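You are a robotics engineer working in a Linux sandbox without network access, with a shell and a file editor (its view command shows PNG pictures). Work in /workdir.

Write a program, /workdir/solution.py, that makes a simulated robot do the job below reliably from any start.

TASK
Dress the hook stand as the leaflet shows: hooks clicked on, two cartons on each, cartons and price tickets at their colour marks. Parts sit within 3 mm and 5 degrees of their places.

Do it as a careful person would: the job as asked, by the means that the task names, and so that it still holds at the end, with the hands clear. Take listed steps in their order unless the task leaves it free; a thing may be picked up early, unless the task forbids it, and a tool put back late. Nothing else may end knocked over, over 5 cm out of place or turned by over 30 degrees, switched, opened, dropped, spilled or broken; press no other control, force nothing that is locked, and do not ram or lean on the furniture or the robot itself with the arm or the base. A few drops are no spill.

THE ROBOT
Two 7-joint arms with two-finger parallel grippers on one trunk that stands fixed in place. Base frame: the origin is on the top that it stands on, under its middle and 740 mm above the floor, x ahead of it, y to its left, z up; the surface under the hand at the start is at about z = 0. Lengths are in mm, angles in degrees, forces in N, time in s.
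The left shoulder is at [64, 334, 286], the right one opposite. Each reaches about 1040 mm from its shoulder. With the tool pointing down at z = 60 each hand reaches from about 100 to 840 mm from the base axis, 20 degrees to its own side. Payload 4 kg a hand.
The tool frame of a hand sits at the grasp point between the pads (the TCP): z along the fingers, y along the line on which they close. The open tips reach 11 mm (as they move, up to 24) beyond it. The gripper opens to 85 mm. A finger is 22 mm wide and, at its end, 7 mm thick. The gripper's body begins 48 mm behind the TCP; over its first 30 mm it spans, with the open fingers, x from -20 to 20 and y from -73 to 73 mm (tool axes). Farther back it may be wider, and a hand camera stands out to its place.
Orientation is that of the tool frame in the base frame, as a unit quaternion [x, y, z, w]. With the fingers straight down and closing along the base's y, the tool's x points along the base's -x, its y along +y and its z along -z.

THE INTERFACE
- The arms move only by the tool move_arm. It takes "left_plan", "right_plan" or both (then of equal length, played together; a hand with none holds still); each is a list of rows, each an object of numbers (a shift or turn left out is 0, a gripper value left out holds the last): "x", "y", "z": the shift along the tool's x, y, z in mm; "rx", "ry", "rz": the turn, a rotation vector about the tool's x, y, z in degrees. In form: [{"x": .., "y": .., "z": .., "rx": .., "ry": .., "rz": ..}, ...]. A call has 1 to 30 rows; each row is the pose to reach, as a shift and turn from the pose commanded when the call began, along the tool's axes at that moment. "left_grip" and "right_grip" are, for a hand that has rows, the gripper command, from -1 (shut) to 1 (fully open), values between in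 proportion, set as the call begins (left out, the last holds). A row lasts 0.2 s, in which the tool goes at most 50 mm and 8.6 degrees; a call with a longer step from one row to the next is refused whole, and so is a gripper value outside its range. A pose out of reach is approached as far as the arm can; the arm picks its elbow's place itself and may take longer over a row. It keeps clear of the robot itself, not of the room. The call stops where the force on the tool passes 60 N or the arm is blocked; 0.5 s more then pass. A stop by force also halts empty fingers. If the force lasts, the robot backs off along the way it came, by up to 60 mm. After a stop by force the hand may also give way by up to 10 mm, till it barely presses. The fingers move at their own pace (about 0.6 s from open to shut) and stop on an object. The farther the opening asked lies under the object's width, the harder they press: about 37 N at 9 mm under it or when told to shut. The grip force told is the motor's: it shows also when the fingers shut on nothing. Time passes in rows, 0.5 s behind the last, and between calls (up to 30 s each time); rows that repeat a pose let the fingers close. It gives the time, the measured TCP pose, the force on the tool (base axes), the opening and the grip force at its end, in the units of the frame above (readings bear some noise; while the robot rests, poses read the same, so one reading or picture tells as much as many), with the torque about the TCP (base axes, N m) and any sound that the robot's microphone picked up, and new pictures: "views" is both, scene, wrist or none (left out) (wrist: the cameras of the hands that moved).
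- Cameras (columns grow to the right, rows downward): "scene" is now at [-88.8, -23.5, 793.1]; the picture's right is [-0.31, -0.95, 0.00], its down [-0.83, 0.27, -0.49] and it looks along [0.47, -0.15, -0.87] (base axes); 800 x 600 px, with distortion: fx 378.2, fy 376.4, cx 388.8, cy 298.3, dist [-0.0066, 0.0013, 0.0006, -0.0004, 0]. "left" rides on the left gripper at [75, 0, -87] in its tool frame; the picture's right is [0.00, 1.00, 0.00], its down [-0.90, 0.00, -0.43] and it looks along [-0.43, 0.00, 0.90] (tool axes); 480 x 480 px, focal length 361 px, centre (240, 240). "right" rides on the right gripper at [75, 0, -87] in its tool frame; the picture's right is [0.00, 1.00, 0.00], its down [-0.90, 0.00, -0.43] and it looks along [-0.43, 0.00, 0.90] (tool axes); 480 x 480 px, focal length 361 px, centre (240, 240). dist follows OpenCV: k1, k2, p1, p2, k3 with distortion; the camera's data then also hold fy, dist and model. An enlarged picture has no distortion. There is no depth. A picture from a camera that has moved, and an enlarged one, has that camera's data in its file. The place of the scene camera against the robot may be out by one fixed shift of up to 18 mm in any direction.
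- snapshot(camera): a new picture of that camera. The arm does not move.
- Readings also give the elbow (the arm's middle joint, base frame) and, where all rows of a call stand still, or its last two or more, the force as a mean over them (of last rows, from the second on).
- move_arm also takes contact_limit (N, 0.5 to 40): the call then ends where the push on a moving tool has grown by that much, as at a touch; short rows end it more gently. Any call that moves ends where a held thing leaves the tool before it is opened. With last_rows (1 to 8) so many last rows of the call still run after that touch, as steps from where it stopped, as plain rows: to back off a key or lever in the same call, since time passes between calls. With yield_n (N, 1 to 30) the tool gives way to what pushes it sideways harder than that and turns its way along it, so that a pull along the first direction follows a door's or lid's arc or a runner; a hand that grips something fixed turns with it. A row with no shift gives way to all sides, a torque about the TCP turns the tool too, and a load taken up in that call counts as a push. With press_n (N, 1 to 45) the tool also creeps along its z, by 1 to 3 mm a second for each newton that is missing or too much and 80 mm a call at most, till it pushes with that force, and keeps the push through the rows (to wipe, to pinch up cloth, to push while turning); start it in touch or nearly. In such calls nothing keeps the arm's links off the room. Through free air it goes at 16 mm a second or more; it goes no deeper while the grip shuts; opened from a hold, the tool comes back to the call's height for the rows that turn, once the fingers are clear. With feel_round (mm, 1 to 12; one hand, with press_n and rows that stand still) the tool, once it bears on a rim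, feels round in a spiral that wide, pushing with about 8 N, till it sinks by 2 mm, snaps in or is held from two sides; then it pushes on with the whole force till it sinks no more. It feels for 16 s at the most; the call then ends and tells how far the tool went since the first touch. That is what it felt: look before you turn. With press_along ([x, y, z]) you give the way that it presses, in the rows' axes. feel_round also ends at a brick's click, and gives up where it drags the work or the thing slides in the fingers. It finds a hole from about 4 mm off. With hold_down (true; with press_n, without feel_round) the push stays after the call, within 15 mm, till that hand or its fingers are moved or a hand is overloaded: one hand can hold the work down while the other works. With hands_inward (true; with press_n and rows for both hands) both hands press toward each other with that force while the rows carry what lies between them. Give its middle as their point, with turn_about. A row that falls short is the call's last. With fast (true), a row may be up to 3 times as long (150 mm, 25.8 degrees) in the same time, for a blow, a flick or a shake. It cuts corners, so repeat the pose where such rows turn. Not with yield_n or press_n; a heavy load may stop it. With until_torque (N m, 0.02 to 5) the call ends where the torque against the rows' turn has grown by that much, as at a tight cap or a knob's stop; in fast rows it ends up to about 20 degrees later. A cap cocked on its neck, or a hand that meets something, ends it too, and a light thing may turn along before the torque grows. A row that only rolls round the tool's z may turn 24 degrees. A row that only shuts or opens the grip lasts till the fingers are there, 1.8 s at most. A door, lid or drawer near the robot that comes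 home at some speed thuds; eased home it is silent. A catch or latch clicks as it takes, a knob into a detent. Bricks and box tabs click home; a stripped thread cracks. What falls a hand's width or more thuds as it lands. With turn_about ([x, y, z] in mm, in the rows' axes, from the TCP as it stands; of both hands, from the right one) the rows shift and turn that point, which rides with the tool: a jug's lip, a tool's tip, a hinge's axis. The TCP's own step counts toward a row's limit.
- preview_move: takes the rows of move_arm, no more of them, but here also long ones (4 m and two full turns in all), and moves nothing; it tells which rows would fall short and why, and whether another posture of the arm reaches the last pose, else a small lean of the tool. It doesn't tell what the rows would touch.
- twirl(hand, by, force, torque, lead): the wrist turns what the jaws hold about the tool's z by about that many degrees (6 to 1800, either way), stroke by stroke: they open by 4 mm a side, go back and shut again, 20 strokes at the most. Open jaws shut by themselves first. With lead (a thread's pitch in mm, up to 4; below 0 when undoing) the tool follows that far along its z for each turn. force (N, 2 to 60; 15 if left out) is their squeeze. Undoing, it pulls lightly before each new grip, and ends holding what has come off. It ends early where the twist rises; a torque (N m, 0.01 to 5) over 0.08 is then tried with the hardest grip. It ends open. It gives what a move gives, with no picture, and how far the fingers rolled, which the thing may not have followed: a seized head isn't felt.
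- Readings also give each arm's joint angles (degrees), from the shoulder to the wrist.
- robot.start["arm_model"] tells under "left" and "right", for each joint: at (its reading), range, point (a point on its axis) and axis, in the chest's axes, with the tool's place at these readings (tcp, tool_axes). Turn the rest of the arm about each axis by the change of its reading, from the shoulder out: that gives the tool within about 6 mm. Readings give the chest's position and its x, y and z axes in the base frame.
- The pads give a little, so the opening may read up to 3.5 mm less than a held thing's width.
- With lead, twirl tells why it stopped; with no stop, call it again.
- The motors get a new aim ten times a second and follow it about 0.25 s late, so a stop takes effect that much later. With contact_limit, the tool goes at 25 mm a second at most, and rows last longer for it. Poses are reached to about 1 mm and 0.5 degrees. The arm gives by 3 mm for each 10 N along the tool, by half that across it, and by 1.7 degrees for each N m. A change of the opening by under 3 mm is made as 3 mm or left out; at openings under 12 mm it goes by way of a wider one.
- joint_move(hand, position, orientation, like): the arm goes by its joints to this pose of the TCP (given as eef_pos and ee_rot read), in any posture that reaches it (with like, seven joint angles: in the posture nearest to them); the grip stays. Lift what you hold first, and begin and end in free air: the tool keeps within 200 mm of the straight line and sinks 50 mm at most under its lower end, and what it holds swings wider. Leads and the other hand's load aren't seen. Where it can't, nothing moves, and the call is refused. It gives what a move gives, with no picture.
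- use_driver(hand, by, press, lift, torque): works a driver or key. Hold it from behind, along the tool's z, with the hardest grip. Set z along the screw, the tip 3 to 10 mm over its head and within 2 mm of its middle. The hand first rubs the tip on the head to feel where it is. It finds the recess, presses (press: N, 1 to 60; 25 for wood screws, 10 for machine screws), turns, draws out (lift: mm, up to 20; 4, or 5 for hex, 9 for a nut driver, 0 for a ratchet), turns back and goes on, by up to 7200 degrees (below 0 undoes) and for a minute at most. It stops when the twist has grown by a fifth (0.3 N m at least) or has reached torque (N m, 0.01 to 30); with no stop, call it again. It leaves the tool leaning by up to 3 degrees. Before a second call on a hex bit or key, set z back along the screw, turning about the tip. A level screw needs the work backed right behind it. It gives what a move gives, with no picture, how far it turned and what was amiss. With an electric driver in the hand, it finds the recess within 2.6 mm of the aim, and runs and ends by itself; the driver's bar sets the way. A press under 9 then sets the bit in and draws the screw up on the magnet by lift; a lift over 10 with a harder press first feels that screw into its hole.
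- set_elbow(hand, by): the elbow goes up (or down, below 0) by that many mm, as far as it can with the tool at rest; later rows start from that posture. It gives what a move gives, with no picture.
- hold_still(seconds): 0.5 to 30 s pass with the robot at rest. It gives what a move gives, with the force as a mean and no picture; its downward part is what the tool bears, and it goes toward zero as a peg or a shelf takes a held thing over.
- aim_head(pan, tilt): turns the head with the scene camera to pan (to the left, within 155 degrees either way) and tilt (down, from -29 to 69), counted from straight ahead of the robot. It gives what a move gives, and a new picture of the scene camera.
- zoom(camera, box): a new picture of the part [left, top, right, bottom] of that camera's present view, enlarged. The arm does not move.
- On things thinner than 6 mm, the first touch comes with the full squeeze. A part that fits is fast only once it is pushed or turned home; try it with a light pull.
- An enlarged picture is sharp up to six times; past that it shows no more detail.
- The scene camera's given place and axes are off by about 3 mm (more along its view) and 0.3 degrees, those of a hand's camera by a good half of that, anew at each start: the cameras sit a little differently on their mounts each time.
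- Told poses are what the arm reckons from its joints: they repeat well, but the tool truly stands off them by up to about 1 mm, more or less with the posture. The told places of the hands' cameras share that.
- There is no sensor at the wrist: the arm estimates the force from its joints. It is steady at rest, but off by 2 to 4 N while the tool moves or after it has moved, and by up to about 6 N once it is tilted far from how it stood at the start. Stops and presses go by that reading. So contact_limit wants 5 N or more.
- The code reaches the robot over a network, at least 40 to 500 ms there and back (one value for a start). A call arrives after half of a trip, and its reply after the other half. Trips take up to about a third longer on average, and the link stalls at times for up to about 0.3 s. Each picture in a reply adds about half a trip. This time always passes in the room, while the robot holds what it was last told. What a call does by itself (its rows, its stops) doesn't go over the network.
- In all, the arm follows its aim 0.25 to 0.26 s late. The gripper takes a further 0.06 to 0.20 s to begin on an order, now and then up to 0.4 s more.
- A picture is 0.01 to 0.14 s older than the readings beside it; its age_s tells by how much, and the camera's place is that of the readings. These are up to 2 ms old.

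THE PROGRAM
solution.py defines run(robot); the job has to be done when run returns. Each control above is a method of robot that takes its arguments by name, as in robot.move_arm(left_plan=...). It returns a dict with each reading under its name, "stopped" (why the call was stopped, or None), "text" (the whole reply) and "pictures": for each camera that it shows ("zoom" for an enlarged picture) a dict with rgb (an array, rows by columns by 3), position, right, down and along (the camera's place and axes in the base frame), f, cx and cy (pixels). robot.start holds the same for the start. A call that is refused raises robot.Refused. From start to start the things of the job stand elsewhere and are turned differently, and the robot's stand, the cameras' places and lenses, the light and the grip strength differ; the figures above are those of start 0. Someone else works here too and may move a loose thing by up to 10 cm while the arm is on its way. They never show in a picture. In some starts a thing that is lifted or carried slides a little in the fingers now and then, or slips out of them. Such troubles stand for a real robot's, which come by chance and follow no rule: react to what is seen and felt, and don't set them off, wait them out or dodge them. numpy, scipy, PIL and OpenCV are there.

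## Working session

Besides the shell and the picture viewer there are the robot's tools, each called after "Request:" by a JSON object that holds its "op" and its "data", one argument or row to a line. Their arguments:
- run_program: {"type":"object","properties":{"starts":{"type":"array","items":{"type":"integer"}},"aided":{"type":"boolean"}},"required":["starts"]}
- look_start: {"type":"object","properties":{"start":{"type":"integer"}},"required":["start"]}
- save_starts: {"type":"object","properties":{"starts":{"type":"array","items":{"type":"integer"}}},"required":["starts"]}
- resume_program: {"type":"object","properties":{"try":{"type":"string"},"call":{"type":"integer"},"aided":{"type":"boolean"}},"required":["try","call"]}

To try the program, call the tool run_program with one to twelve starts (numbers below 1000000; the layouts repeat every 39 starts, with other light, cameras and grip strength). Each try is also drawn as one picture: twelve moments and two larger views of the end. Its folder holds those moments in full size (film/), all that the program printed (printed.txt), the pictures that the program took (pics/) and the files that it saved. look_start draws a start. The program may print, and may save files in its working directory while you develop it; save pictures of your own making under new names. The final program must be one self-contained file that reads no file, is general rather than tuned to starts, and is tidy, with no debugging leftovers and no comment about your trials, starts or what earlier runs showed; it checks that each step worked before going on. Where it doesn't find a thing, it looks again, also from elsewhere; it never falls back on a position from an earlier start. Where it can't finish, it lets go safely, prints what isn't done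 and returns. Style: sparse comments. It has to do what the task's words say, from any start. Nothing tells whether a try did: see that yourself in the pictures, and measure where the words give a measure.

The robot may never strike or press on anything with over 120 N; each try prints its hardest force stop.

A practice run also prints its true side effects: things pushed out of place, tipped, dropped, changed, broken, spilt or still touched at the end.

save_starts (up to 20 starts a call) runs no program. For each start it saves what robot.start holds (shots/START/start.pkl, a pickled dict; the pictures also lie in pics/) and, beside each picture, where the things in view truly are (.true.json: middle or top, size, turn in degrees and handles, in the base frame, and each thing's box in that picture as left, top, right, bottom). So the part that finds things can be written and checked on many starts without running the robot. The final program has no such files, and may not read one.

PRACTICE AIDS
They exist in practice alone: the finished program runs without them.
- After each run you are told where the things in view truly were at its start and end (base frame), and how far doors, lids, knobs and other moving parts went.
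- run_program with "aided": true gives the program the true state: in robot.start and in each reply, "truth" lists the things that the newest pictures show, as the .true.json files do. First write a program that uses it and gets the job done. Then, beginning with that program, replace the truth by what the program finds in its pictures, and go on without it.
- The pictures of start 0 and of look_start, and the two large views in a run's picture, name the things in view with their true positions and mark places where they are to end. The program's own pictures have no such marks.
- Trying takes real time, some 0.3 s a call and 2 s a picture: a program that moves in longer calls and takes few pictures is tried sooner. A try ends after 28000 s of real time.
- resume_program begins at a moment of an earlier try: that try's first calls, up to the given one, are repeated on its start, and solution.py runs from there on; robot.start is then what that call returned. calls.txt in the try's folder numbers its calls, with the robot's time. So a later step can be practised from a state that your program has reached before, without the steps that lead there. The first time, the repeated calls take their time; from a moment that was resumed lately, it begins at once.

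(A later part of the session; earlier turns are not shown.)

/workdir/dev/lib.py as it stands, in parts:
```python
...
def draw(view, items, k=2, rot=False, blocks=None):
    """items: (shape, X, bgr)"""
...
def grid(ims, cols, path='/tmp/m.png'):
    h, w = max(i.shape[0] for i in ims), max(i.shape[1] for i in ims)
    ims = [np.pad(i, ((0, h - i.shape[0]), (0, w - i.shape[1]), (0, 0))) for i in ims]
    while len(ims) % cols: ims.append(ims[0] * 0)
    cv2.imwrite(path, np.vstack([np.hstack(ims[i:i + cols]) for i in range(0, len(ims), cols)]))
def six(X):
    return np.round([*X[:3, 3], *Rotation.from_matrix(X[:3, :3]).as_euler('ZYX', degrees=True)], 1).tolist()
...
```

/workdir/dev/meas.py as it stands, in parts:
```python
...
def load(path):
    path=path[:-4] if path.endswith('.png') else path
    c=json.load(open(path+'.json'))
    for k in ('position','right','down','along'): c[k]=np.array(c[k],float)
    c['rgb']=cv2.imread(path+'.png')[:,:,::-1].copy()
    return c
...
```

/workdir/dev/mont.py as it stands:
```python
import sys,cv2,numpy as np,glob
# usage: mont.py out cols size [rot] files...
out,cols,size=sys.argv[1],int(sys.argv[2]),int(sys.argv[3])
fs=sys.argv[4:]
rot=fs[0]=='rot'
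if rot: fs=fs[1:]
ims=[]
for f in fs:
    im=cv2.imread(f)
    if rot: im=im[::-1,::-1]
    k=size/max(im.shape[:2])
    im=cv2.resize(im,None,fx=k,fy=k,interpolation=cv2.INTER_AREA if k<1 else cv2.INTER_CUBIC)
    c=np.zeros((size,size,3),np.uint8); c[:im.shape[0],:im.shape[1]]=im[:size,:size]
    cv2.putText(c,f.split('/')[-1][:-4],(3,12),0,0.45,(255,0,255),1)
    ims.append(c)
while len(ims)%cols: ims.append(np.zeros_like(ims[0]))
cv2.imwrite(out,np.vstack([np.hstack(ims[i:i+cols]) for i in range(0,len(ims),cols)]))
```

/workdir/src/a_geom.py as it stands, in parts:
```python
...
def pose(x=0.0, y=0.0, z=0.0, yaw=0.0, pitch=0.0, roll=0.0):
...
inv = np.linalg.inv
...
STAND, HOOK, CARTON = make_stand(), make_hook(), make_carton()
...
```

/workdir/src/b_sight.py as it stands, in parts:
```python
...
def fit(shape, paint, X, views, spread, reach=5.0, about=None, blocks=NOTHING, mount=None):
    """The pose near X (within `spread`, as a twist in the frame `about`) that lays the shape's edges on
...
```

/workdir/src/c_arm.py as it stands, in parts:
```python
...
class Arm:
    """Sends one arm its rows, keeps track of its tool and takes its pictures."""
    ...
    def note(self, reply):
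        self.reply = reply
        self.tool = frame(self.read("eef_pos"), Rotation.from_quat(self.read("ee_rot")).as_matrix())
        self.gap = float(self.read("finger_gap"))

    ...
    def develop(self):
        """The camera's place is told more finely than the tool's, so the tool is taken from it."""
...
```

Request:
{"op": "run_program", "data": {
  "starts": [0,4,12,13,19,20]
}}

```text
start 0: the program ran to its end; ended at 41 s after 11 calls; force stops 0; side effects: none; picture: runs/011_start0/film.png
truly, at the start (base frame, mm): plaster carton middle [433.0, -698.0, 49.0], turned -33.0 degrees; plaster carton middle [294.0, 147.0, 49.0], turned -141.0 degrees; plaster ticket middle [165.0, -24.0, 27.0], turned 69.0 degrees; floss carton middle [437.0, -3.0, 49.0], turned 138.0 degrees; floss carton middle [390.0, -616.0, 49.0], turned -67.0 degrees; floss ticket middle [232.0, -50.0, 27.0], turned 69.0 degrees; bud carton middle [355.0, -726.0, 49.0], turned 159.0 degrees; bud carton middle [355.0, 81.0, 49.0], turned -159.0 degrees; bud ticket middle [132.0, -11.0, 27.0], turned 69.0 degrees; hair tie carton middle [313.0, 249.0, 49.0], turned 47.0 degrees; hair tie carton middle [284.0, -619.0, 49.0], turned 81.0 degrees; hair tie ticket middle [199.0, -37.0, 27.0], turned 69.0 degrees; loop hook middle [413.0, -535.0, 11.0], turned 90.0 degrees; loop hook middle [245.0, -539.0, 11.0], turned 75.0 degrees; loop hook middle [188.0, -618.0, 11.0], turned 97.0 degrees; loop hook middle [365.0, -65.0, 11.0], turned 97.0 degrees
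truly, at the end (base frame, mm): plaster carton middle [294.0, 147.0, 49.0], turned -141.0 degrees; plaster ticket middle [165.0, -24.0, 27.0], turned 69.0 degrees; floss carton middle [437.0, -3.0, 49.0], turned 138.0 degrees; floss carton middle [390.0, -616.0, 49.0], turned -67.0 degrees; floss ticket middle [232.0, -50.0, 27.0], turned 69.0 degrees; bud carton middle [355.0, 81.0, 49.0], turned -159.0 degrees; bud ticket middle [132.0, -11.0, 27.0], turned 69.0 degrees; hair tie carton middle [313.0, 249.0, 49.0], turned 47.0 degrees; hair tie ticket middle [199.0, -37.0, 27.0], turned 69.0 degrees; loop hook middle [413.0, -535.0, 11.0], turned 90.0 degrees; loop hook middle [188.0, -618.0, 11.0], turned 97.0 degrees; loop hook middle [365.0, -65.0, 11.0], turned 97.0 degrees; ticket holder middle [182.0, -30.0, 8.0], turned 69.0 degrees
calls 11 clock 40.7 cpu 4

start 4: the program ran to its end; ended at 43 s after 12 calls; force stops 0; side effects: none; picture: runs/011_start4/film.png
truly, at the start (base frame, mm): plaster carton middle [319.0, -648.0, 49.0], turned 146.0 degrees; plaster carton middle [197.0, 223.0, 49.0], turned 122.0 degrees; plaster ticket middle [-6.0, -115.0, 27.0], turned 71.0 degrees; floss carton middle [307.0, 90.0, 49.0], turned 104.0 degrees; floss carton middle [200.0, -774.0, 49.0], turned -134.0 degrees; floss ticket middle [62.0, -138.0, 27.0], turned 71.0 degrees; bud carton middle [308.0, -788.0, 49.0], turned 139.0 degrees; bud carton middle [141.0, 15.0, 49.0], turned 19.0 degrees; bud ticket middle [-40.0, -103.0, 27.0], turned 71.0 degrees; hair tie carton middle [274.0, 267.0, 49.0], turned 40.0 degrees; hair tie carton middle [212.0, -575.0, 49.0], turned -148.0 degrees; hair tie ticket middle [28.0, -126.0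, 27.0], turned 71.0 degrees; loop hook middle [334.0, -531.0, 11.0], turned 73.0 degrees; loop hook middle [94.0, -519.0, 11.0], turned 81.0 degrees; loop hook middle [37.0, -602.0, 11.0], turned 114.0 degrees; loop hook middle [274.0, 1.0, 11.0], turned 93.0 degrees
truly, at the end (base frame, mm): plaster carton middle [197.0, 223.0, 49.0], turned 122.0 degrees; plaster ticket middle [-6.0, -115.0, 27.0], turned 71.0 degrees; floss carton middle [307.0, 90.0, 49.0], turned 104.0 degrees; floss carton middle [200.0, -774.0, 49.0], turned -134.0 degrees; floss ticket middle [62.0, -138.0, 27.0], turned 71.0 degrees; bud carton middle [308.0, -788.0, 49.0], turned 139.0 degrees; bud carton middle [141.0, 15.0, 49.0], turned 19.0 degrees; bud ticket middle [-40.0, -103.0, 27.0], turned 71.0 degrees; hair tie carton middle [274.0, 267.0, 49.0], turned 40.0 degrees; hair tie carton middle [212.0, -575.0, 49.0], turned -148.0 degrees; hair tie ticket middle [28.0, -126.0, 27.0], turned 71.0 degrees; loop hook middle [94.0, -519.0, 11.0], turned 81.0 degrees; loop hook middle [37.0, -602.0, 11.0], turned 114.0 degrees; loop hook middle [274.0, 1.0, 11.0], turned 93.0 degrees; ticket holder middle [11.0, -120.0, 8.0], turned 71.0 degrees
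calls 12 clock 42.8 cpu 3

start 12: the program ran to its end; ended at 45 s after 11 calls; force stops 0; side effects: none; picture: runs/011_start12/film.png
truly, at the start (base frame, mm): plaster carton middle [339.0, -496.0, 49.0], turned 33.0 degrees; plaster carton middle [237.0, 156.0, 49.0], turned -25.0 degrees; plaster ticket middle [124.0, -42.0, 27.0], turned 96.0 degrees; floss carton middle [314.0, 45.0, 49.0], turned -113.0 degrees; floss carton middle [110.0, -755.0, 49.0], turned 58.0 degrees; floss ticket middle [196.0, -34.0, 27.0], turned 96.0 degrees; bud carton middle [254.0, -677.0, 49.0], turned -70.0 degrees; bud carton middle [245.0, 23.0, 49.0], turned 93.0 degrees; bud ticket middle [89.0, -46.0, 27.0], turned 96.0 degrees; hair tie carton middle [376.0, 111.0, 49.0], turned 121.0 degrees; hair tie carton middle [69.0, -557.0, 49.0], turned -113.0 degrees; hair tie ticket middle [160.0, -38.0, 27.0], turned 96.0 degrees; loop hook middle [308.0, -568.0, 11.0], turned 86.0 degrees; loop hook middle [81.0, -626.0, 11.0], turned 94.0 degrees; loop hook middle [286.0, -48.0, 11.0], turned 81.0 degrees; hook stand middle [205.0, -300.0, 90.0], turned 90.0 degrees
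truly, at the end (base frame, mm): plaster carton middle [237.0, 156.0, 49.0], turned -25.0 degrees; plaster ticket middle [124.0, -42.0, 27.0], turned 96.0 degrees; floss carton middle [314.0, 45.0, 49.0], turned -113.0 degrees; floss carton middle [110.0, -755.0, 49.0], turned 58.0 degrees; floss ticket middle [196.0, -34.0, 27.0], turned 96.0 degrees; bud carton middle [254.0, -677.0, 49.0], turned -70.0 degrees; bud carton middle [245.0, 23.0, 49.0], turned 93.0 degrees; bud ticket middle [89.0, -46.0, 27.0], turned 96.0 degrees; hair tie carton middle [376.0, 111.0, 49.0], turned 121.0 degrees; hair tie carton middle [69.0, -557.0, 49.0], turned -113.0 degrees; hair tie ticket middle [160.0, -38.0, 27.0], turned 96.0 degrees; loop hook middle [81.0, -626.0, 11.0], turned 94.0 degrees; loop hook middle [286.0, -48.0, 11.0], turned 81.0 degrees; ticket holder middle [142.0, -40.0, 8.0], turned 96.0 degrees
calls 11 clock 44.6 cpu 4

start 13: the program ran to its end; ended at 58 s after 12 calls; force stops 0; side effects: none; picture: runs/011_start13/film.png
truly, at the start (base frame, mm): plaster carton middle [487.0, -595.0, 49.0], turned -26.0 degrees; plaster carton middle [446.0, 281.0, 49.0], turned -161.0 degrees; plaster ticket middle [240.0, 35.0, 27.0], turned 101.0 degrees; floss carton middle [460.0, 72.0, 49.0], turned 55.0 degrees; floss carton middle [420.0, -697.0, 49.0], turned 86.0 degrees; floss ticket middle [311.0, 50.0, 27.0], turned 101.0 degrees; bud carton middle [480.0, -688.0, 49.0], turned 16.0 degrees; bud carton middle [241.0, 160.0, 49.0], turned 58.0 degrees; bud ticket middle [205.0, 28.0, 27.0], turned 101.0 degrees; hair tie carton middle [461.0, 189.0, 49.0], turned 113.0 degrees; hair tie carton middle [375.0, -626.0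, 49.0], turned 103.0 degrees; hair tie ticket middle [275.0, 42.0, 27.0], turned 101.0 degrees; loop hook middle [463.0, -529.0, 11.0], turned 95.0 degrees; loop hook middle [246.0, -480.0, 11.0], turned 82.0 degrees; loop hook middle [254.0, -577.0, 11.0], turned 123.0 degrees; loop hook middle [480.0, -20.0, 11.0], turned 90.0 degrees
truly, at the end (base frame, mm): plaster carton middle [487.0, -595.0, 49.0], turned -26.0 degrees; plaster carton middle [446.0, 281.0, 49.0], turned -161.0 degrees; plaster ticket middle [240.0, 35.0, 27.0], turned 101.0 degrees; floss carton middle [460.0, 72.0, 49.0], turned 55.0 degrees; floss ticket middle [311.0, 50.0, 27.0], turned 101.0 degrees; bud carton middle [241.0, 160.0, 49.0], turned 58.0 degrees; bud ticket middle [205.0, 28.0, 27.0], turned 101.0 degrees; hair tie carton middle [461.0, 189.0, 49.0], turned 113.0 degrees; hair tie ticket middle [275.0, 42.0, 27.0], turned 101.0 degrees; loop hook middle [463.0, -529.0, 11.0], turned 95.0 degrees; loop hook middle [246.0, -480.0, 11.0], turned 82.0 degrees; loop hook middle [480.0, -20.0, 11.0], turned 90.0 degrees; ticket holder middle [258.0, 39.0, 8.0], turned 101.0 degrees
calls 12 clock 57.3 cpu 3

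start 19: the program ran to its end; ended at 45 s after 14 calls; force stops 0; side effects: none; picture: runs/011_start19/film.png
truly, at the start (base frame, mm): plaster carton middle [357.0, -197.0, 49.0], turned -171.0 degrees; plaster carton middle [180.0, 671.0, 49.0], turned -94.0 degrees; plaster ticket middle [77.0, 507.0, 27.0], turned 67.0 degrees; floss carton middle [378.0, 564.0, 49.0], turned 79.0 degrees; floss carton middle [255.0, -307.0, 49.0], turned -64.0 degrees; floss ticket middle [143.0, 478.0, 27.0], turned 67.0 degrees; bud carton middle [365.0, -280.0, 49.0], turned 83.0 degrees; bud carton middle [244.0, 598.0, 49.0], turned 37.0 degrees; bud ticket middle [43.0, 521.0, 27.0], turned 67.0 degrees; hair tie carton middle [275.0, 686.0, 49.0], turned -134.0 degrees; hair tie carton middle [262.0, -212.0, 49.0], turned -141.0 degrees; hair tie ticket middle [110.0, 493.0, 27.0], turned 67.0 degrees; loop hook middle [293.0, -111.0, 11.0], turned 88.0 degrees; loop hook middle [138.0, -58.0, 11.0], turned 59.0 degrees; loop hook middle [125.0, -164.0, 11.0], turned 62.0 degrees; loop hook middle [279.0, 460.0, 11.0], turned 73.0 degrees
truly, at the end (base frame, mm): plaster carton middle [357.0, -197.0, 49.0], turned -171.0 degrees; plaster carton middle [180.0, 671.0, 49.0], turned -94.0 degrees; plaster ticket middle [77.0, 507.0, 27.0], turned 67.0 degrees; floss carton middle [378.0, 564.0, 49.0], turned 79.0 degrees; floss carton middle [255.0, -307.0, 49.0], turned -64.0 degrees; floss ticket middle [143.0, 478.0, 27.0], turned 67.0 degrees; bud carton middle [365.0, -280.0, 49.0], turned 83.0 degrees; bud carton middle [244.0, 598.0, 49.0], turned 37.0 degrees; bud ticket middle [43.0, 521.0, 27.0], turned 67.0 degrees; hair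 tie carton middle [275.0, 686.0, 49.0], turned -134.0 degrees; hair tie carton middle [262.0, -212.0, 49.0], turned -141.0 degrees; hair tie ticket middle [110.0, 493.0, 27.0], turned 67.0 degrees; loop hook middle [293.0, -111.0, 11.0], turned 88.0 degrees; loop hook middle [138.0, -58.0, 11.0], turned 59.0 degrees; loop hook middle [125.0, -164.0, 11.0], turned 62.0 degrees; loop hook middle [279.0, 460.0, 11.0], turned 73.0 degrees
calls 14 clock 44.1 cpu 4

start 20: the program ran to its end; ended at 41 s after 11 calls; force stops 0; side effects: none; picture: runs/011_start20/film.png
truly, at the start (base frame, mm): plaster carton middle [339.0, -657.0, 49.0], turned 28.0 degrees; plaster carton middle [294.0, 109.0, 49.0], turned -175.0 degrees; plaster ticket middle [16.0, -118.0, 27.0], turned 69.0 degrees; floss carton middle [350.0, 44.0, 49.0], turned 101.0 degrees; floss carton middle [163.0, -779.0, 49.0], turned 152.0 degrees; floss ticket middle [83.0, -145.0, 27.0], turned 69.0 degrees; bud carton middle [364.0, -783.0, 49.0], turned 55.0 degrees; bud carton middle [165.0, 43.0, 49.0], turned 112.0 degrees; bud ticket middle [-17.0, -105.0, 27.0], turned 69.0 degrees; hair tie carton middle [381.0, 165.0, 49.0], turned -86.0 degrees; hair tie ticket middle [50.0, -131.0, 27.0], turned 69.0 degrees; loop hook middle [359.0, -528.0, 11.0], turned 95.0 degrees; loop hook middle [218.0, -559.0, 11.0], turned 62.0 degrees; loop hook middle [76.0, -608.0, 11.0], turned 112.0 degrees; loop hook middle [252.0, -46.0, 11.0], turned 120.0 degrees
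truly, at the end (base frame, mm): plaster carton middle [294.0, 109.0, 49.0], turned -175.0 degrees; plaster ticket middle [16.0, -118.0, 27.0], turned 69.0 degrees; floss carton middle [350.0, 44.0, 49.0], turned 101.0 degrees; floss carton middle [163.0, -779.0, 49.0], turned 152.0 degrees; floss ticket middle [83.0, -145.0, 27.0], turned 69.0 degrees; bud carton middle [364.0, -783.0, 49.0], turned 55.0 degrees; bud carton middle [165.0, 43.0, 49.0], turned 112.0 degrees; bud ticket middle [-17.0, -105.0, 27.0], turned 69.0 degrees; hair tie carton middle [381.0, 165.0, 49.0], turned -86.0 degrees; hair tie carton middle [224.0, -659.0, 49.0], turned 67.0 degrees; hair tie ticket middle [50.0, -131.0, 27.0], turned 69.0 degrees; loop hook middle [76.0, -608.0, 11.0], turned 112.0 degrees; loop hook middle [252.0, -46.0, 11.0], turned 120.0 degrees; ticket holder middle [33.0, -125.0, 8.0], turned 69.0 degrees
calls 11 clock 41.0 cpu 4
```

```bash
cd /workdir; ls runs; tail -n 40 runs/01[1-9]*/trace.txt
```

```text
002_start1
003_start0
005_start0
006_start0
007_start0
008_start0
009_start0
010_start0
011_start0
011_start12
011_start13
011_start19
011_start20
011_start4
==> runs/011_start0/trace.txt <==
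[  1   19.9] parked [460.1, 329.9, 1020.0, 0.1, 70.0, -0.1] [  -4.8  -15.4   -1.8   60.1   -5.7   25.6 -176.3]
[  1   19.9] start sag 35.87404489088125 [ -58.4   25.1   20.4   83.2   -8.9   73.3 -100.4] [[ -72.   25.    0.   83.   -0.   73. -108.]]
[  1   19.9] view -64.69316212154884 15
[  2   23.7] at [309.8, -859.4, 354.8, -64.8, -10.4, -179.9] [0.7 0.1] [-66.  31.  -2.  57.   1.  82.  -1.] [[-65.  31.   0.  57.   0.  82.  -0.]] sag 10 450 0
[  2   23.7] view -46.05303870921149 15
[  3   25.8] at [326.9, -607.3, 354.0, -45.9, -10.7, 179.9] [1.3 0.2] [-55.   3.  -9.  96.   1.  71.  -0.] [[-46.   3.   0.  96.   0.  71.   0.]] sag 8 0 0
[  3   25.8] view -65 30
[  4   27.6] at [391.2, -423.1, 331.2, -65.1, 4.5, 179.8] [0.9 0.1] [-35.   8. -19.  94.  -1.  82. -49.] [[-19.   7.   0.  95.  -3.  81. -46.]] sag 22 0 0
[  4   27.6] view 0 30
[  5   30.2] at [467.0, -302.5, 331.9, 0.0, 4.4, 179.9] [0.8 0. ] [-19.  20. -33.  81.  10.  86. -13.] [[ 4. 17.  0. 82. -0. 86. -4.]] sag 61 0 0
[  5   30.2] view 65 30
[  6   32.9] at [389.3, -181.6, 332.0, 64.9, 4.3, 179.6] [1.4 0.3] [-13.  16. -51.  90.  14.  84.  25.] [[27. 10.  0. 91.  3. 82. 38.]] sag 76 0 0
[  6   32.9] view 52.10556387696325 15
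[  7   34.9] at [323.2, 8.4, 356.4, 52.1, -10.4, -179.5] [1.7 0.4] [ 11.  14. -52.  88.  13.  73. -12.] [[52.  8.  0. 90.  0. 72. -0.]] sag 71 0 0
[  7   34.9] view 66.9580798185603 15
[  8   37.1] at [309.6, 256.9, 354.0, 67.0, -10.5, 179.7] [0.8 0.2] [ 53.  45. -45.  39.  34.  93. -13.] [[67. 40.  0. 41.  0. 89. -0.]] sag 83 0 0
[  9   38.6] lifted [ 58.  42. -28.  40.  20.  90.  -8.] 53
[  9   38.6] view 77.2447617589876 15
[ 10   40.7] at [146.2, 53.6, 335.5, 77.1, -10.8, 179.9] [2.3 0.3] [ 43.   6. -37.  97.   5.  67.  -4.] [[77.  4.  0. 98.  0. 67. -0.]] sag 28 0 0

==> runs/011_start12/trace.txt <==
[  1   20.4] parked [459.9, 329.6, 1020.2, 0.2, 70.2, 0.3] [  -4.5  -15.4   -1.3   60.    -7.1   25.7 -174.9]
[  1   20.4] start sag 21.001367990929847 [   1.5    7.3   33.    88.7   -3.9   85.2 -148.5] [[ -27.    7.    0.   88.   -0.   85. -154.]]
[  1   20.4] view -75.4266496947379 15
[  2   24.2] at [199.2, -864.7, 354.8, -75.4, -10.6, -180.0] [0.6 0. ] [-76.  26.  -1.  66.   0.  78.   0.] [[-75.  25.   0.  66.   0.  78.  -0.]] sag 7 0 0
[  2   24.2] view -62.30228775676336 15
[  3   26.6] at [211.7, -618.1, 354.1, -62.5, -10.6, 179.9] [1.  0.2] [-68.  -6.  -5. 104.  -0.  71.   1.] [[-62.  -6.  -0. 104.   0.  71.  -0.]] sag 2 0 0
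[  3   26.6] view -65 30
[  4   28.8] at [286.5, -422.1, 332.6, -64.6, 4.4, 180.0] [1.9 0.4] [-58.  -6. -28. 107.  -5.  82. -33.] [[-26.  -6.  -0. 108.  -3.  82. -39.]] sag 21 0 0
[  4   28.8] view 0 30
[  5   31.8] at [364.7, -302.5, 331.9, 0.1, 4.3, 180.0] [0.5 0.1] [-39.   6. -48.  98.   4.  82. -10.] [[ 5.  3.  0. 99. -0. 82. -5.]] sag 34 0 0
[  5   31.8] view 65 30
[  6   34.8] at [286.9, -182.0, 331.6, 64.8, 4.6, -180.0] [1.  0.2] [-26.  -1. -60. 103.   2.  82.  32.] [[ 36.  -2.  -0. 104.   2.  82.  29.]] sag 8 0 0
[  6   34.8] view 67.31682077511846 15
[  7   37.0] at [205.2, 15.9, 356.4, 67.1, -10.9, -179.7] [1.8 0.5] [  0.   8. -74.  96.   8.  71.  -8.] [[67.  1.  0. 98.  0. 71. -0.]] sag 49 0 0
[  7   37.0] view 47.24938193876642 15
[  8   39.5] at [222.4, 245.1, 353.8, 47.3, -10.4, -180.0] [1.2 0. ] [ 58.  40. -48.  50.  37.  91. -46.] [[ 77.  34.   0.  52.   5.  85. -30.]] sag 100 0 0
[  9   42.0] lifted [ 72.  34. -10.  52.  11.  86. -33.] 24
[  9   42.0] view 95.22670274591847 25
[ 10   44.6] at [18.8, 111.4, 319.9, 95.5, -0.6, 179.9] [1.5 0.2] [ 77.  20. -27.  81.   9.  80.  -8.] [[95. 18.  0. 82.  0. 79. -0.]] sag 52 0 80

==> runs/011_start13/trace.txt <==
[  1   19.4] parked [459.9, 330.6, 1020.1, 0.0, 70.2, 0.0] [  -6.8  -15.4   -2.3   60.    -9.4   25.8 -173.6]
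[  1   19.4] start sag 303.06010028997633 [106.6 -44.4  67.4 104.1  40.4  95.  137.6] [[ -11.    3.    0.  103.    0.   74. -169.]]
[  2   35.6] view -57.219120121020424 15
[  2   35.6] no way
[  3   40.5] at [367.4, -808.9, 353.7, -57.4, -10.4, 179.7] [1.3 0.4] [-34.  32.  45.  63. -24.  83.  16.] [[-57.  28.   0.  62.   0.  80.  -0.]] sag 83 450 -160
[  4   42.4] lifted [-49.  28.  15.  62.  -7.  80.   5.] 22
[  4   42.4] view -34.08707930498955 15
[  5   44.4] at [385.1, -549.6, 355.3, -34.0, -10.4, -179.8] [1.6 0.2] [-30.   3.   5.  95.  -1.  71.   1.] [[-34.   4.   0.  95.   0.  71.  -0.]] sag 4 0 0
[  5   44.4] view -65 30
[  6   46.3] at [439.9, -376.4, 332.3, -65.1, 4.2, -179.8] [1.2 0.3] [ -8.  12.   3.  89.  -4.  82. -54.] [[-10.  12.   0.  89.  -4.  82. -55.]] sag 3 0 0
[  6   46.3] view 0 30
[  7   48.9] at [515.6, -253.8, 330.6, 0.2, 4.6, -179.9] [1.6 0.2] [  2.  25. -11.  71.   4.  89. -12.] [[ 9. 24.  0. 71. -1. 89. -9.]] sag 28 0 0
[  7   48.9] view 65 30
[  8   51.6] at [438.5, -133.9, 332.3, 64.7, 4.3, 179.7] [1.1 0.4] [ 11.  21. -27.  79.  12.  86.  27.] [[29. 19.  0. 79.  3. 86. 35.]] sag 53 0 0
[  8   51.6] view 50.876406804662345 15
[  9   53.4] at [372.5, 53.9, 354.8, 51.2, -10.3, -179.9] [0.7 0.4] [ 31.  20. -29.  77.  11.  75.  -8.] [[51. 17.  0. 78.  0. 74. -0.]] sag 54 0 0
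[  9   53.4] view 64.672914013664 5
[ 10   55.4] at [333.5, 246.7, 361.6, 64.5, -20.6, -180.0] [1.5 0.1] [ 50.  34. -30.  58.  20.  72. -11.] [[65. 31.  0. 59.  0. 70. -0.]] sag 64 0 0
[ 10   55.4] view 71.90740476677789 15
[ 11   57.3] at [199.8, 99.2, 335.5, 72.0, -10.7, 179.9] [1.6 0.1] [ 43.  15. -38.  88.  11.  70. -10.] [[72. 12.  0. 89.  0. 69. -0.]] sag 58 0 0

==> runs/011_start19/trace.txt <==
[  1    7.9] parked [460.5, -329.9, 1020.0, 0.1, 70.3, -0.1] [  6.5 -15.5   3.1  60.    6.4  25.8 176.1]
[  1    7.9] start sag 1.4281223291526468 [-82.7   4.7   7.8  93.5  -0.6  82.  -89.3] [[-90.   5.   0.  93.  -0.  82. -90.]]
[  1    7.9] view -109.36866081054117 -5
[  3   17.4] at [197.2, -233.2, 354.7, -109.5, -30.5, -180.0] [0.8 0. ] [ 32.  30. -56.  79.  11.  56.  28.] [[ 65.  20.   0.  80. -24.  59.  53.]] sag 125 0 80
[  4   20.2] lifted [ 56.  21. -14.  80. -17.  57.  48.] 31
[  4   20.2] view -73.03596649095174 15
[  5   22.5] at [195.3, -111.4, 354.7, -72.8, -10.9, -180.0] [0.4 0.4] [69. 13. -5. 84.  1. 72. -1.] [[73. 13.  0. 84. -0. 73.  0.]] sag 11 0 0
[  5   22.5] view -65 30
[  6   24.8] at [282.6, 89.0, 332.7, -65.0, 4.7, 179.9] [1.3 0.2] [51.  6.  3. 96.  1. 83. 17.] [[49.  6.  0. 96.  1. 82. 16.]] sag 3 0 0
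[  6   24.8] view 0 30
[  7   27.8] at [359.6, 209.5, 332.2, -0.1, 4.6, -179.8] [0.8 0.3] [ 36.   5.  18.  97.  -3.  83. -18.] [[ 20.   5.   0.  97.  -2.  82. -20.]] sag 6 0 0
[  7   27.8] view 65 30
[  8   30.9] at [281.4, 330.4, 331.1, 65.2, 4.3, 179.5] [1.  0.5] [ 28. -13.  26. 112.   2.  81. -68.] [[ -5. -10.  -0. 111.  -4.  81. -59.]] sag 57 0 0
[  8   30.9] view 50.39152601469054 15
[  9   33.2] at [217.1, 518.6, 354.6, 50.2, -10.4, -180.0] [1.  0.1] [ 26. -31.  39. 113.  26.  84. -41.] [[-50. -17.  -0. 113.  -0.  74.   0.]] sag 226 0 0
[ 10   36.2] lifted [-23. -19.  17. 113.   8.  75. -12.] 65
[ 10   36.2] view 73.14699296350666 15
[ 11   38.6] at [193.6, 771.0, 354.1, 73.1, -10.4, -180.0] [0.8 0. ] [-41.  14.  42.  85. -12.  74.  11.] [[-73.  13.   0.  84.  -0.  73.   0.]] sag 51 0 0
[ 11   38.6] view 100.98861428944551 15
[ 12   41.3] at [13.8, 567.2, 335.7, 100.8, -10.5, 179.7] [0.6 0.3] [-48. -24.  32. 117.  17.  74. -25.] [[-101.  -17.   -0.  116.   -0.   71.    0.]] sag 144 0 0
[ 13   44.1] lifted [-91. -18.   7. 116.   3.  71.  -4.] 28

==> runs/011_start20/trace.txt <==
[  1   20.3] parked [460.1, 330.1, 1019.5, 0.3, 70.0, 0.6] [  -2.8  -15.5   -0.4   60.4   -5.8   25.2 -175.6]
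[  1   20.3] start sag 36.17689407936801 [ -17.5   16.6   28.    78.8   -7.7   86.6 -135. ] [[ -37.   16.    0.   78.    0.   86. -143.]]
[  1   20.3] view -70.7684278585404 15
[  2   24.0] at [249.1, -872.1, 354.4, -70.8, -10.5, 179.9] [0.6 0. ] [-63.  29.  15.  61.  -8.  81.   5.] [[-71.  29.   0.  60.   0.  80.  -0.]] sag 22 0 0
[  2   24.0] view -55.09223033307321 15
[  3   26.0] at [265.1, -624.1, 355.0, -55.2, -10.6, -179.7] [0.8 0.2] [-47.  -2.   8. 100.  -0.  71.   0.] [[-55.  -1.  -0. 100.   0.  71.   0.]] sag 7 0 0
[  3   26.0] view -65 30
[  4   27.8] at [336.5, -433.4, 331.3, -64.8, 4.4, 179.7] [0.2 0.4] [-31.   1.  -8. 101.  -3.  81. -41.] [[-24.   1.   0. 102.  -3.  81. -41.]] sag 6 0 0
[  4   27.8] view 0 30
[  5   30.4] at [414.2, -312.3, 331.6, 0.2, 4.4, -179.9] [0.8 0.2] [-20.  11. -27.  91.   4.  84.  -8.] [[ 3.  9.  0. 92. -0. 83. -3.]] sag 35 0 0
[  5   30.4] view 65 30
[  6   33.0] at [335.3, -190.6, 331.8, 64.8, 4.3, -179.9] [1.4 0.3] [ -9.   5. -41.  98.   6.  82.  32.] [[29.  3.  0. 99.  3. 81. 35.]] sag 25 0 0
[  6   33.0] view 58.43520815388393 15
[  7   34.8] at [265.1, 1.8, 354.5, 58.3, -10.4, -180.0] [1.  0.1] [ 12.   7. -51.  94.   6.  71.  -6.] [[58.  3.  0. 96.  0. 71. -0.]] sag 38 0 0
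[  7   34.8] view 71.6787812357446 15
[  8   36.8] at [252.1, 248.4, 353.8, 71.4, -10.5, 180.0] [1.  0.2] [ 54.  41. -46.  49.  31.  89. -16.] [[72. 35.  0. 50.  0. 84. -0.]] sag 95 0 0
[  9   39.3] lifted [73. 34.  4. 51. -2. 84.  1.] 1
[  9   39.3] view 86.2585315964712 25
[ 10   41.0] at [87.9, 103.9, 320.0, 86.6, -0.7, 179.8] [0.6 0.4] [84. 17. -4. 84.  1. 78. -1.] [[86. 17.  0. 84.  0. 79. -0.]] sag 12 0 0

==> runs/011_start4/trace.txt <==
[  1   19.7] parked [459.6, 330.5, 1019.9, 0.5, 69.9, 0.5] [  -6.3  -15.6   -2.    60.5   -9.5   25.1 -173.4]
[  1   19.7] start sag 12.816890033405329 [ -34.6   22.3    9.7   84.8   -3.9   73.2 -135.2] [[ -41.   22.    0.   84.    0.   73. -139.]]
[  1   19.7] view -74.49191186644121 15
[  2   23.3] at [194.6, -818.8, 354.6, -74.5, -10.6, 180.0] [1. 0.] [-74.  19.   1.  76.  -0.  75.   0.] [[-74.  19.   0.  75.   0.  75.  -0.]] sag 4 450 0
[  2   23.3] view -57.4575102626741 15
[  3   25.5] at [213.9, -570.9, 354.7, -57.6, -10.5, 180.0] [0.2 0. ] [-68. -11.  -8. 108.  -2.  72.   3.] [[-57. -11.  -0. 108.   0.  72.  -0.]] sag 10 0 0
[  3   25.5] view -65 30
[  4   27.4] at [286.6, -378.2, 332.1, -65.1, 4.1, 179.8] [0.8 0.3] [-59. -10. -35. 109.  -8.  83. -39.] [[-17.  -8.  -0. 110.  -3.  82. -48.]] sag 46 0 0
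[  4   27.4] view 0 30
[  5   30.1] at [363.9, -256.5, 332.2, 0.3, 4.4, -179.8] [1.2 0.3] [-34.   8. -53.  97.   5.  83. -19.] [[ 12.   4.   0.  98.  -1.  82. -12.]] sag 45 0 0
[  5   30.1] view 65 30
[  6   32.8] at [285.7, -136.5, 331.3, 64.7, 4.3, 179.8] [1.3 0.3] [-22.   9. -72.  99.  10.  83.  13.] [[ 42.   2.   0. 100.   2.  82.  22.]] sag 56 0 0
[  6   32.8] view 69.90757694663075 15
[  7   34.8] at [202.9, 62.6, 355.6, 70.0, -10.6, -179.9] [1.1 0. ] [ 18.  17. -68.  90.  19.  74. -17.] [[70.  7.  0. 91.  0. 71. -0.]] sag 99 0 0
[  8   36.1] lifted [ 23.  13. -59.  90.  14.  73. -12.] 75
[  8   36.1] view 107.91038194979478 5
[  9   37.9] at [180.8, 244.2, 359.6, 108.0, -20.5, -179.9] [1.6 0.1] [ 42.  37. -61.  66.  27.  74.  14.] [[ 72.  26.   0.  67. -13.  71.  39.]] sag 138 0 0
[ 10   40.2] lifted [ 59.  27. -21.  66.  -1.  70.  31.] 47
[ 10   40.2] view 124.31464513938491 25
[ 11   42.8] at [-34.6, 139.5, 319.7, 124.4, -0.8, 179.8] [1.1 0.3] [ 85.  25. -26.  75.  10.  82.  14.] [[101.  23.   0.  75.  -0.  82.  23.]] sag 55 450 0
```

```bash
cd /workdir && python3 dev/mont.py /tmp/m.png 6 320 rot runs/011_start4/pics/0{0[2-9],1}*_right.png runs/011_start19/pics/0{0[2-9],1}*_left.png; ls runs/011_start4/pics | tr '\n' ' '
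```

```text
000_left.json 000_left.png 000_right.json 000_right.png 000_scene.json 000_scene.png 003_right.json 003_right.png 004_right.json 004_right.png 006_right.json 006_right.png 007_right.json 007_right.png 008_right.json 008_right.png 010_right.json 010_right.png 012_right.json 012_right.png 015_right.json 015_right.png 016_scene.json 016_scene.png 
```

View /tmp/m.png

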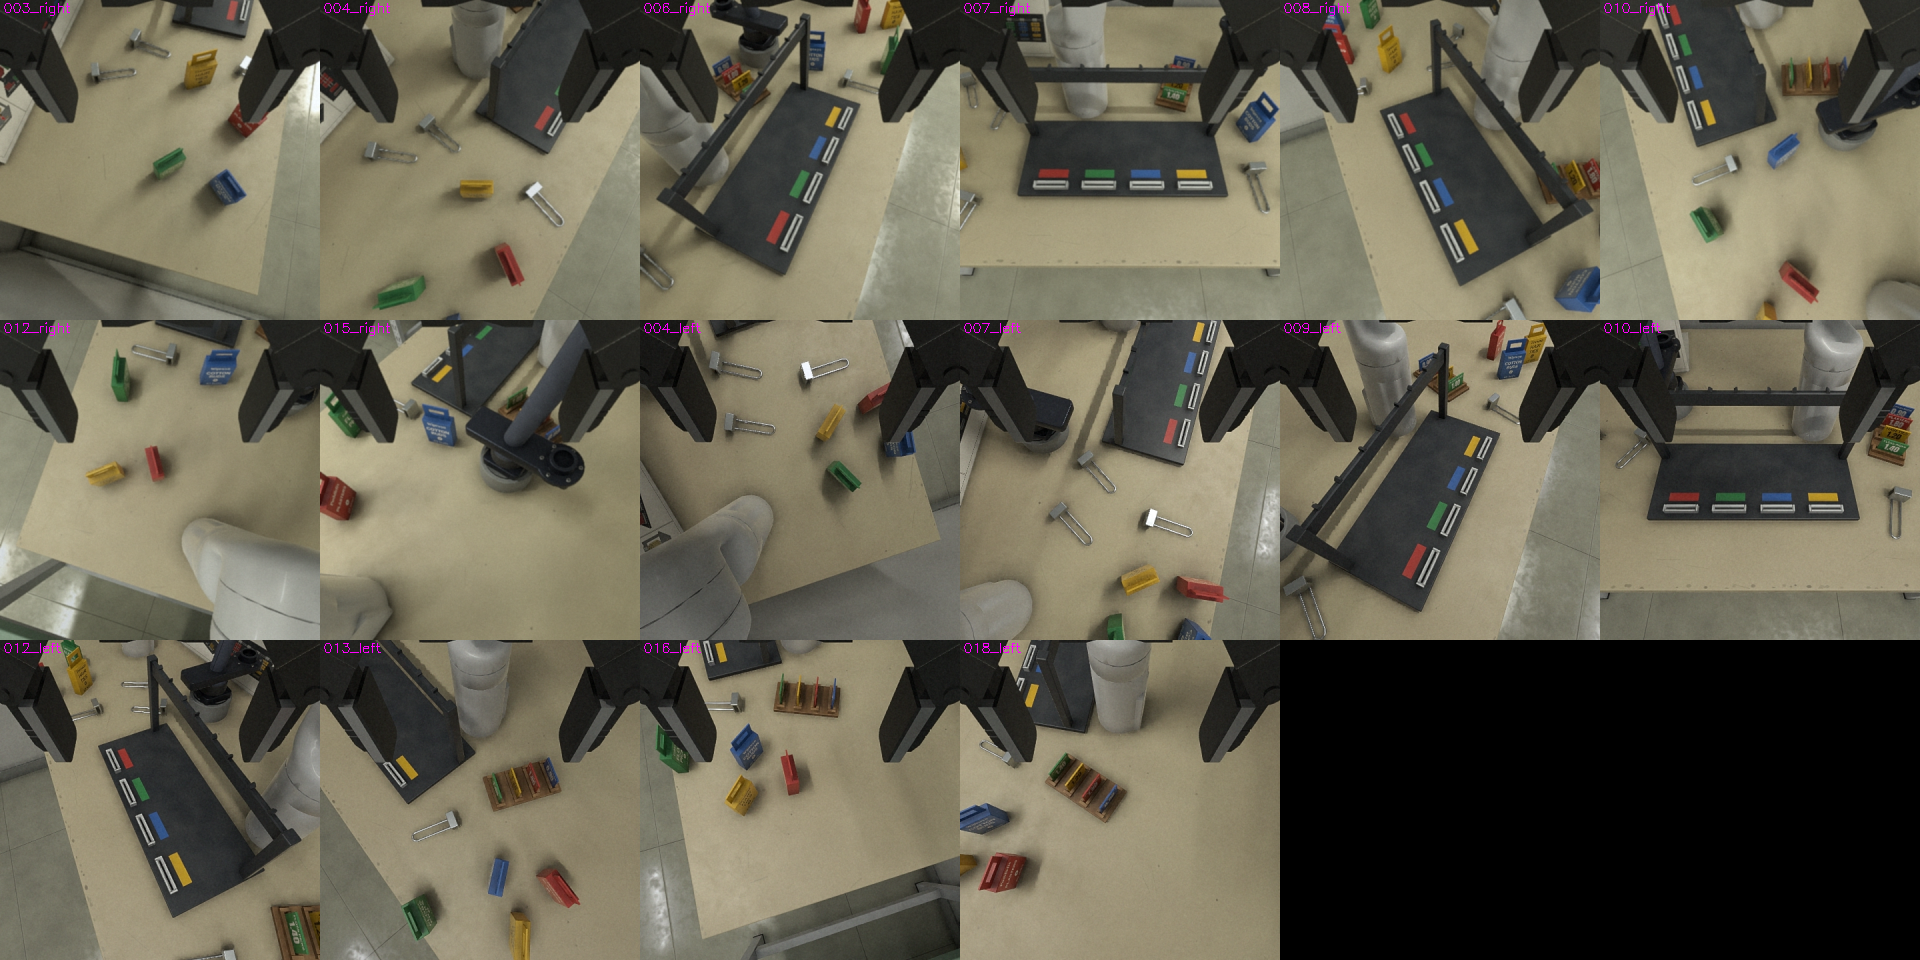

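```bash
cd /workdir && cat >> dev/lib.py <<'EOF'
def replies(run):
    out = []
    with open(f'/workdir/runs/{run}/replies.pkl', 'rb') as f:
        while True:
            try: name, args, r = pickle.load(f)
            except EOFError: return out
            for p in (r.get('pictures') or {}).values(): p['rgb'] = cv2.imdecode(p['rgb'], 1)
            out.append((name, args, r))
class Fake:
    class Refused(Exception): pass
    class End(BaseException): pass
    def __init__(s, run, upto=10**9):
        s.log = replies(run); s.start = s.log[0][2]; s.i = 0; s.upto = upto
    def __getattr__(s, name):
        def call(**args):
            s.i += 1
            if s.i >= min(len(s.log), s.upto + 1): raise Fake.End('end of record')
            n, a, r = s.log[s.i]
            if n != name: raise Fake.End(f'call {s.i}: recorded {n}, now {name}')
            if 'refused' in r: raise Fake.Refused(r['refused'])
            return r
        return call
def views_of(run, side):
    R = Fake(run); arm = Arm(R, side); out = []
    for i, (name, a, r) in enumerate(R.log[1:], 1):
        if side in (r.get('pictures') or {}) and side + '_eef_pos' in r:
            arm.note(r); v = arm.develop(); v.n = i; v.tool = arm.tool; out.append(v)
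    return R, arm, out
EOF
cat > /tmp/t.py <<'EOF'
import sys,time; sys.path.insert(0,'/workdir/dev')
from lib import *
ims=[]
for n,S0 in ((0,(255,-300)),(4,(155,-250)),(12,(155,-300)),(13,(305,-250)),(19,(155,200)),(20,(205,-300))):
    R,arm,vs=views_of(f'011_start{n}','left' if n==19 else 'right')
    print(n,'seat',np.round(np.mean(arm.seats,0),2),np.round(np.std(arm.seats,0),2))
    S=pose(*S0)
    for v in vs[2:5]:
        r=fit(STAND,'stand',S@pose(5,-4),[v],(20,20,10,2,2,3),12)
        print('   single',np.round(np.array(six(inv(S)@r.X)),2),np.round(r[1:],2))
    t=time.time()
    c0=vs[2].camera
    r=fit(STAND,'stand',S@pose(5,-4),vs[2:5],(20,20,.1,.02,.02,3),12,mount=(2,2,3,.2,.2,.2))
    trim=inv(c0)@vs[2].camera
    print('   joint',six(inv(S)@r.X),np.round(r[1:],2),'trim',six(trim),round(time.time()-t,2))
    for v in vs[2:5]:
        q=fit(STAND,'stand',r.X,[v],(20,20,10,2,2,3),3)
        print('   single',np.round(np.array(six(inv(S)@q.X)),2),np.round(q[1:],2))
    if n in(0,19): ims+=[draw(v,[(STAND,r.X,(0,255,0))],k=2,rot=True) for v in vs[2:4]]
grid(ims,2)
print(R.log[-1][2].keys())
EOF
python3 /tmp/t.py
```

```text
0 seat [ 0.59  0.04  0.42  0.06  0.04 -0.01] [0.56 0.87 0.34 0.06 0.06 0.04]
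   single [-1.4  0.5 -1.6  0.  -0.5  0.1] [  0.91 507.     0.98]
   single [-3.1 -2.1 -2.5 -0.  -0.7 -0. ] [  0.95 408.     1.  ]
   single [-0.6 -3.7 -1.9  0.1 -0.5 -0.2] [  0.93 504.     0.97]
   joint [-0.3, -1.3, -0.0, -0.0, -0.0, -0.0] [   0.87 1424.      0.97] trim [-0.4, -1.7, -1.0, 0.0, -0.0, -0.0] 0.16
   single [-0.1 -0.9 -1.3  0.  -0.4  0.2] [  0.91 507.     0.98]
   single [-1.2 -1.5 -2.1 -0.1 -0.6  0. ] [  0.93 417.     1.  ]
   single [-0.2 -1.9 -1.6  0.  -0.4 -0.2] [  0.92 504.     0.97]
4 seat [-0.02  0.16  0.38  0.07 -0.03 -0.02] [0.87 0.39 0.25 0.05 0.04 0.07]
   single [-4.2  4.2 -4.8  0.2 -0.3  0.4] [  0.86 508.     0.95]
   single [-6.4 -1.3 -6.   0.1 -0.6  0.1] [  0.93 410.     0.99]
   single [-1.7 -5.  -5.9  0.2 -0.5 -0.2] [  0.9  505.     0.96]
   joint [-0.9, 0.3, -0.0, 0.2, -0.0, 0.0] [   0.87 1419.      0.96] trim [-1.3, -1.7, -5.7, 0.0, -0.0, 0.1] 0.16
   single [-0.8  0.6 -0.9  0.1 -0.3  0.3] [  0.87 509.     0.95]
   single [-1.7  0.3 -2.1  0.1 -0.7  0. ] [  0.94 406.     0.99]
   single [-1.  -0.  -2.   0.2 -0.5 -0.2] [  0.9  505.     0.96]
12 seat [ 0.15  0.16  0.38  0.05  0.02 -0.05] [0.59 0.64 0.23 0.05 0.04 0.02]
   single [ 1.3  0.3 -1.6  0.  -0.5  0.2] [  0.92 504.     0.97]
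   single [-1.4  0.8 -1.6  0.  -0.5  0.1] [  0.9 408.    1. ]
   single [-2.2 -0.8 -1.5  0.1 -0.3 -0.1] [  0.92 505.     0.97]
   joint [-0.4, -1.1, -0.0, 0.1, -0.0, -0.0] [   0.88 1416.      0.98] trim [1.0, -0.5, -0.4, 0.0, 0.1, -0.0] 0.17
   single [-0.3 -0.9 -1.2  0.1 -0.3  0.1] [  0.92 504.     0.97]
   single [-1.2 -1.2 -1.6  0.1 -0.4  0. ] [  0.91 413.     1.  ]
   single [-0.3 -1.3 -1.3  0.1 -0.4 -0.2] [  0.91 505.     0.97]
13 seat [ 0.16  0.6   0.62  0.1  -0.03  0.08] [1.02 0.37 0.21 0.04 0.07 0.06]
   single [-1.  -4.4 -1.   0.  -0.3 -0.2] [  0.91 506.     0.97]
   single [ 2.5 -2.  -2.1 -0.  -0.9 -0.2] [  0.86 410.     0.99]
   single [ 1.4  2.2 -1.9  0.1 -0.7 -0. ] [  0.93 503.     0.97]
   joint [-1.6, -0.5, -0.0, 0.0, -0.0, -0.0] [   0.92 1411.      0.97] trim [-0.2, 1.2, 1.7, -0.1, -0.1, -0.3] 0.17
   single [-1.5 -0.2 -0.7  0.  -0.3  0.1] [  0.91 506.     0.97]
   single [-1.7 -0.7 -1.6  0.  -0.6 -0.1] [  0.89 405.     0.99]
   single [-1.5 -0.9 -1.2  0.1 -0.4 -0.2] [  0.93 503.     0.97]
19 seat [-0.01  0.08  0.03  0.05  0.03  0.02] [0.54 0.33 0.18 0.04 0.08 0.06]
   single [-2.7  1.7 -4.1 -0.1 -0.3 -0. ] [  0.93 505.     0.97]
   single [-3.6 -0.9 -4.6 -0.2 -0.7 -0. ] [  0.9  416.     0.99]
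   single [-1.  -2.  -4.1 -0.2 -0.4  0.1] [  0.91 500.     0.97]
   joint [-1.1, 0.2, -0.0, -0.2, -0.0, 0.0] [   0.89 1429.      0.98] trim [-0.5, -1.4, -3.7, -0.0, -0.1, -0.2] 0.17
   single [-1.1  0.3 -1.1 -0.2 -0.3  0.1] [  0.94 505.     0.97]
   single [-1.8  0.  -1.7 -0.2 -0.5  0. ] [  0.92 422.     0.99]
   single [-1.   0.2 -0.9 -0.2 -0.3 -0. ] [  0.92 501.     0.97]
20 seat [-0.3   0.2   0.5   0.05 -0.06  0.03] [0.92 0.48 0.16 0.05 0.04 0.04]
   single [-0.3  3.4  0.2 -0.1 -0.4  0.3] [  0.89 504.     0.96]
   single [-3.1  2.6  0.1 -0.1 -0.5  0.1] [  0.85 409.     0.99]
   single [-4.   0.1  0.2 -0.1 -0.2 -0.1] [  0.93 511.     0.97]
   joint [-1.5, 0.8, -0.0, -0.0, -0.0, 0.0] [   0.9  1437.      0.97] trim [1.1, -1.6, 0.2, 0.0, 0.1, 0.0] 0.17
   single [-1.4  1.1 -0.8 -0.1 -0.3  0.2] [  0.9  503.     0.96]
   single [-1.7  0.6 -1.3 -0.  -0.5 -0. ] [  0.9  412.     0.99]
   single [-1.5  0.6 -1.  -0.  -0.3 -0.1] [  0.93 511.     0.97]
dict_keys(['stopped', 'text', 'taken', 'pictures'])
```

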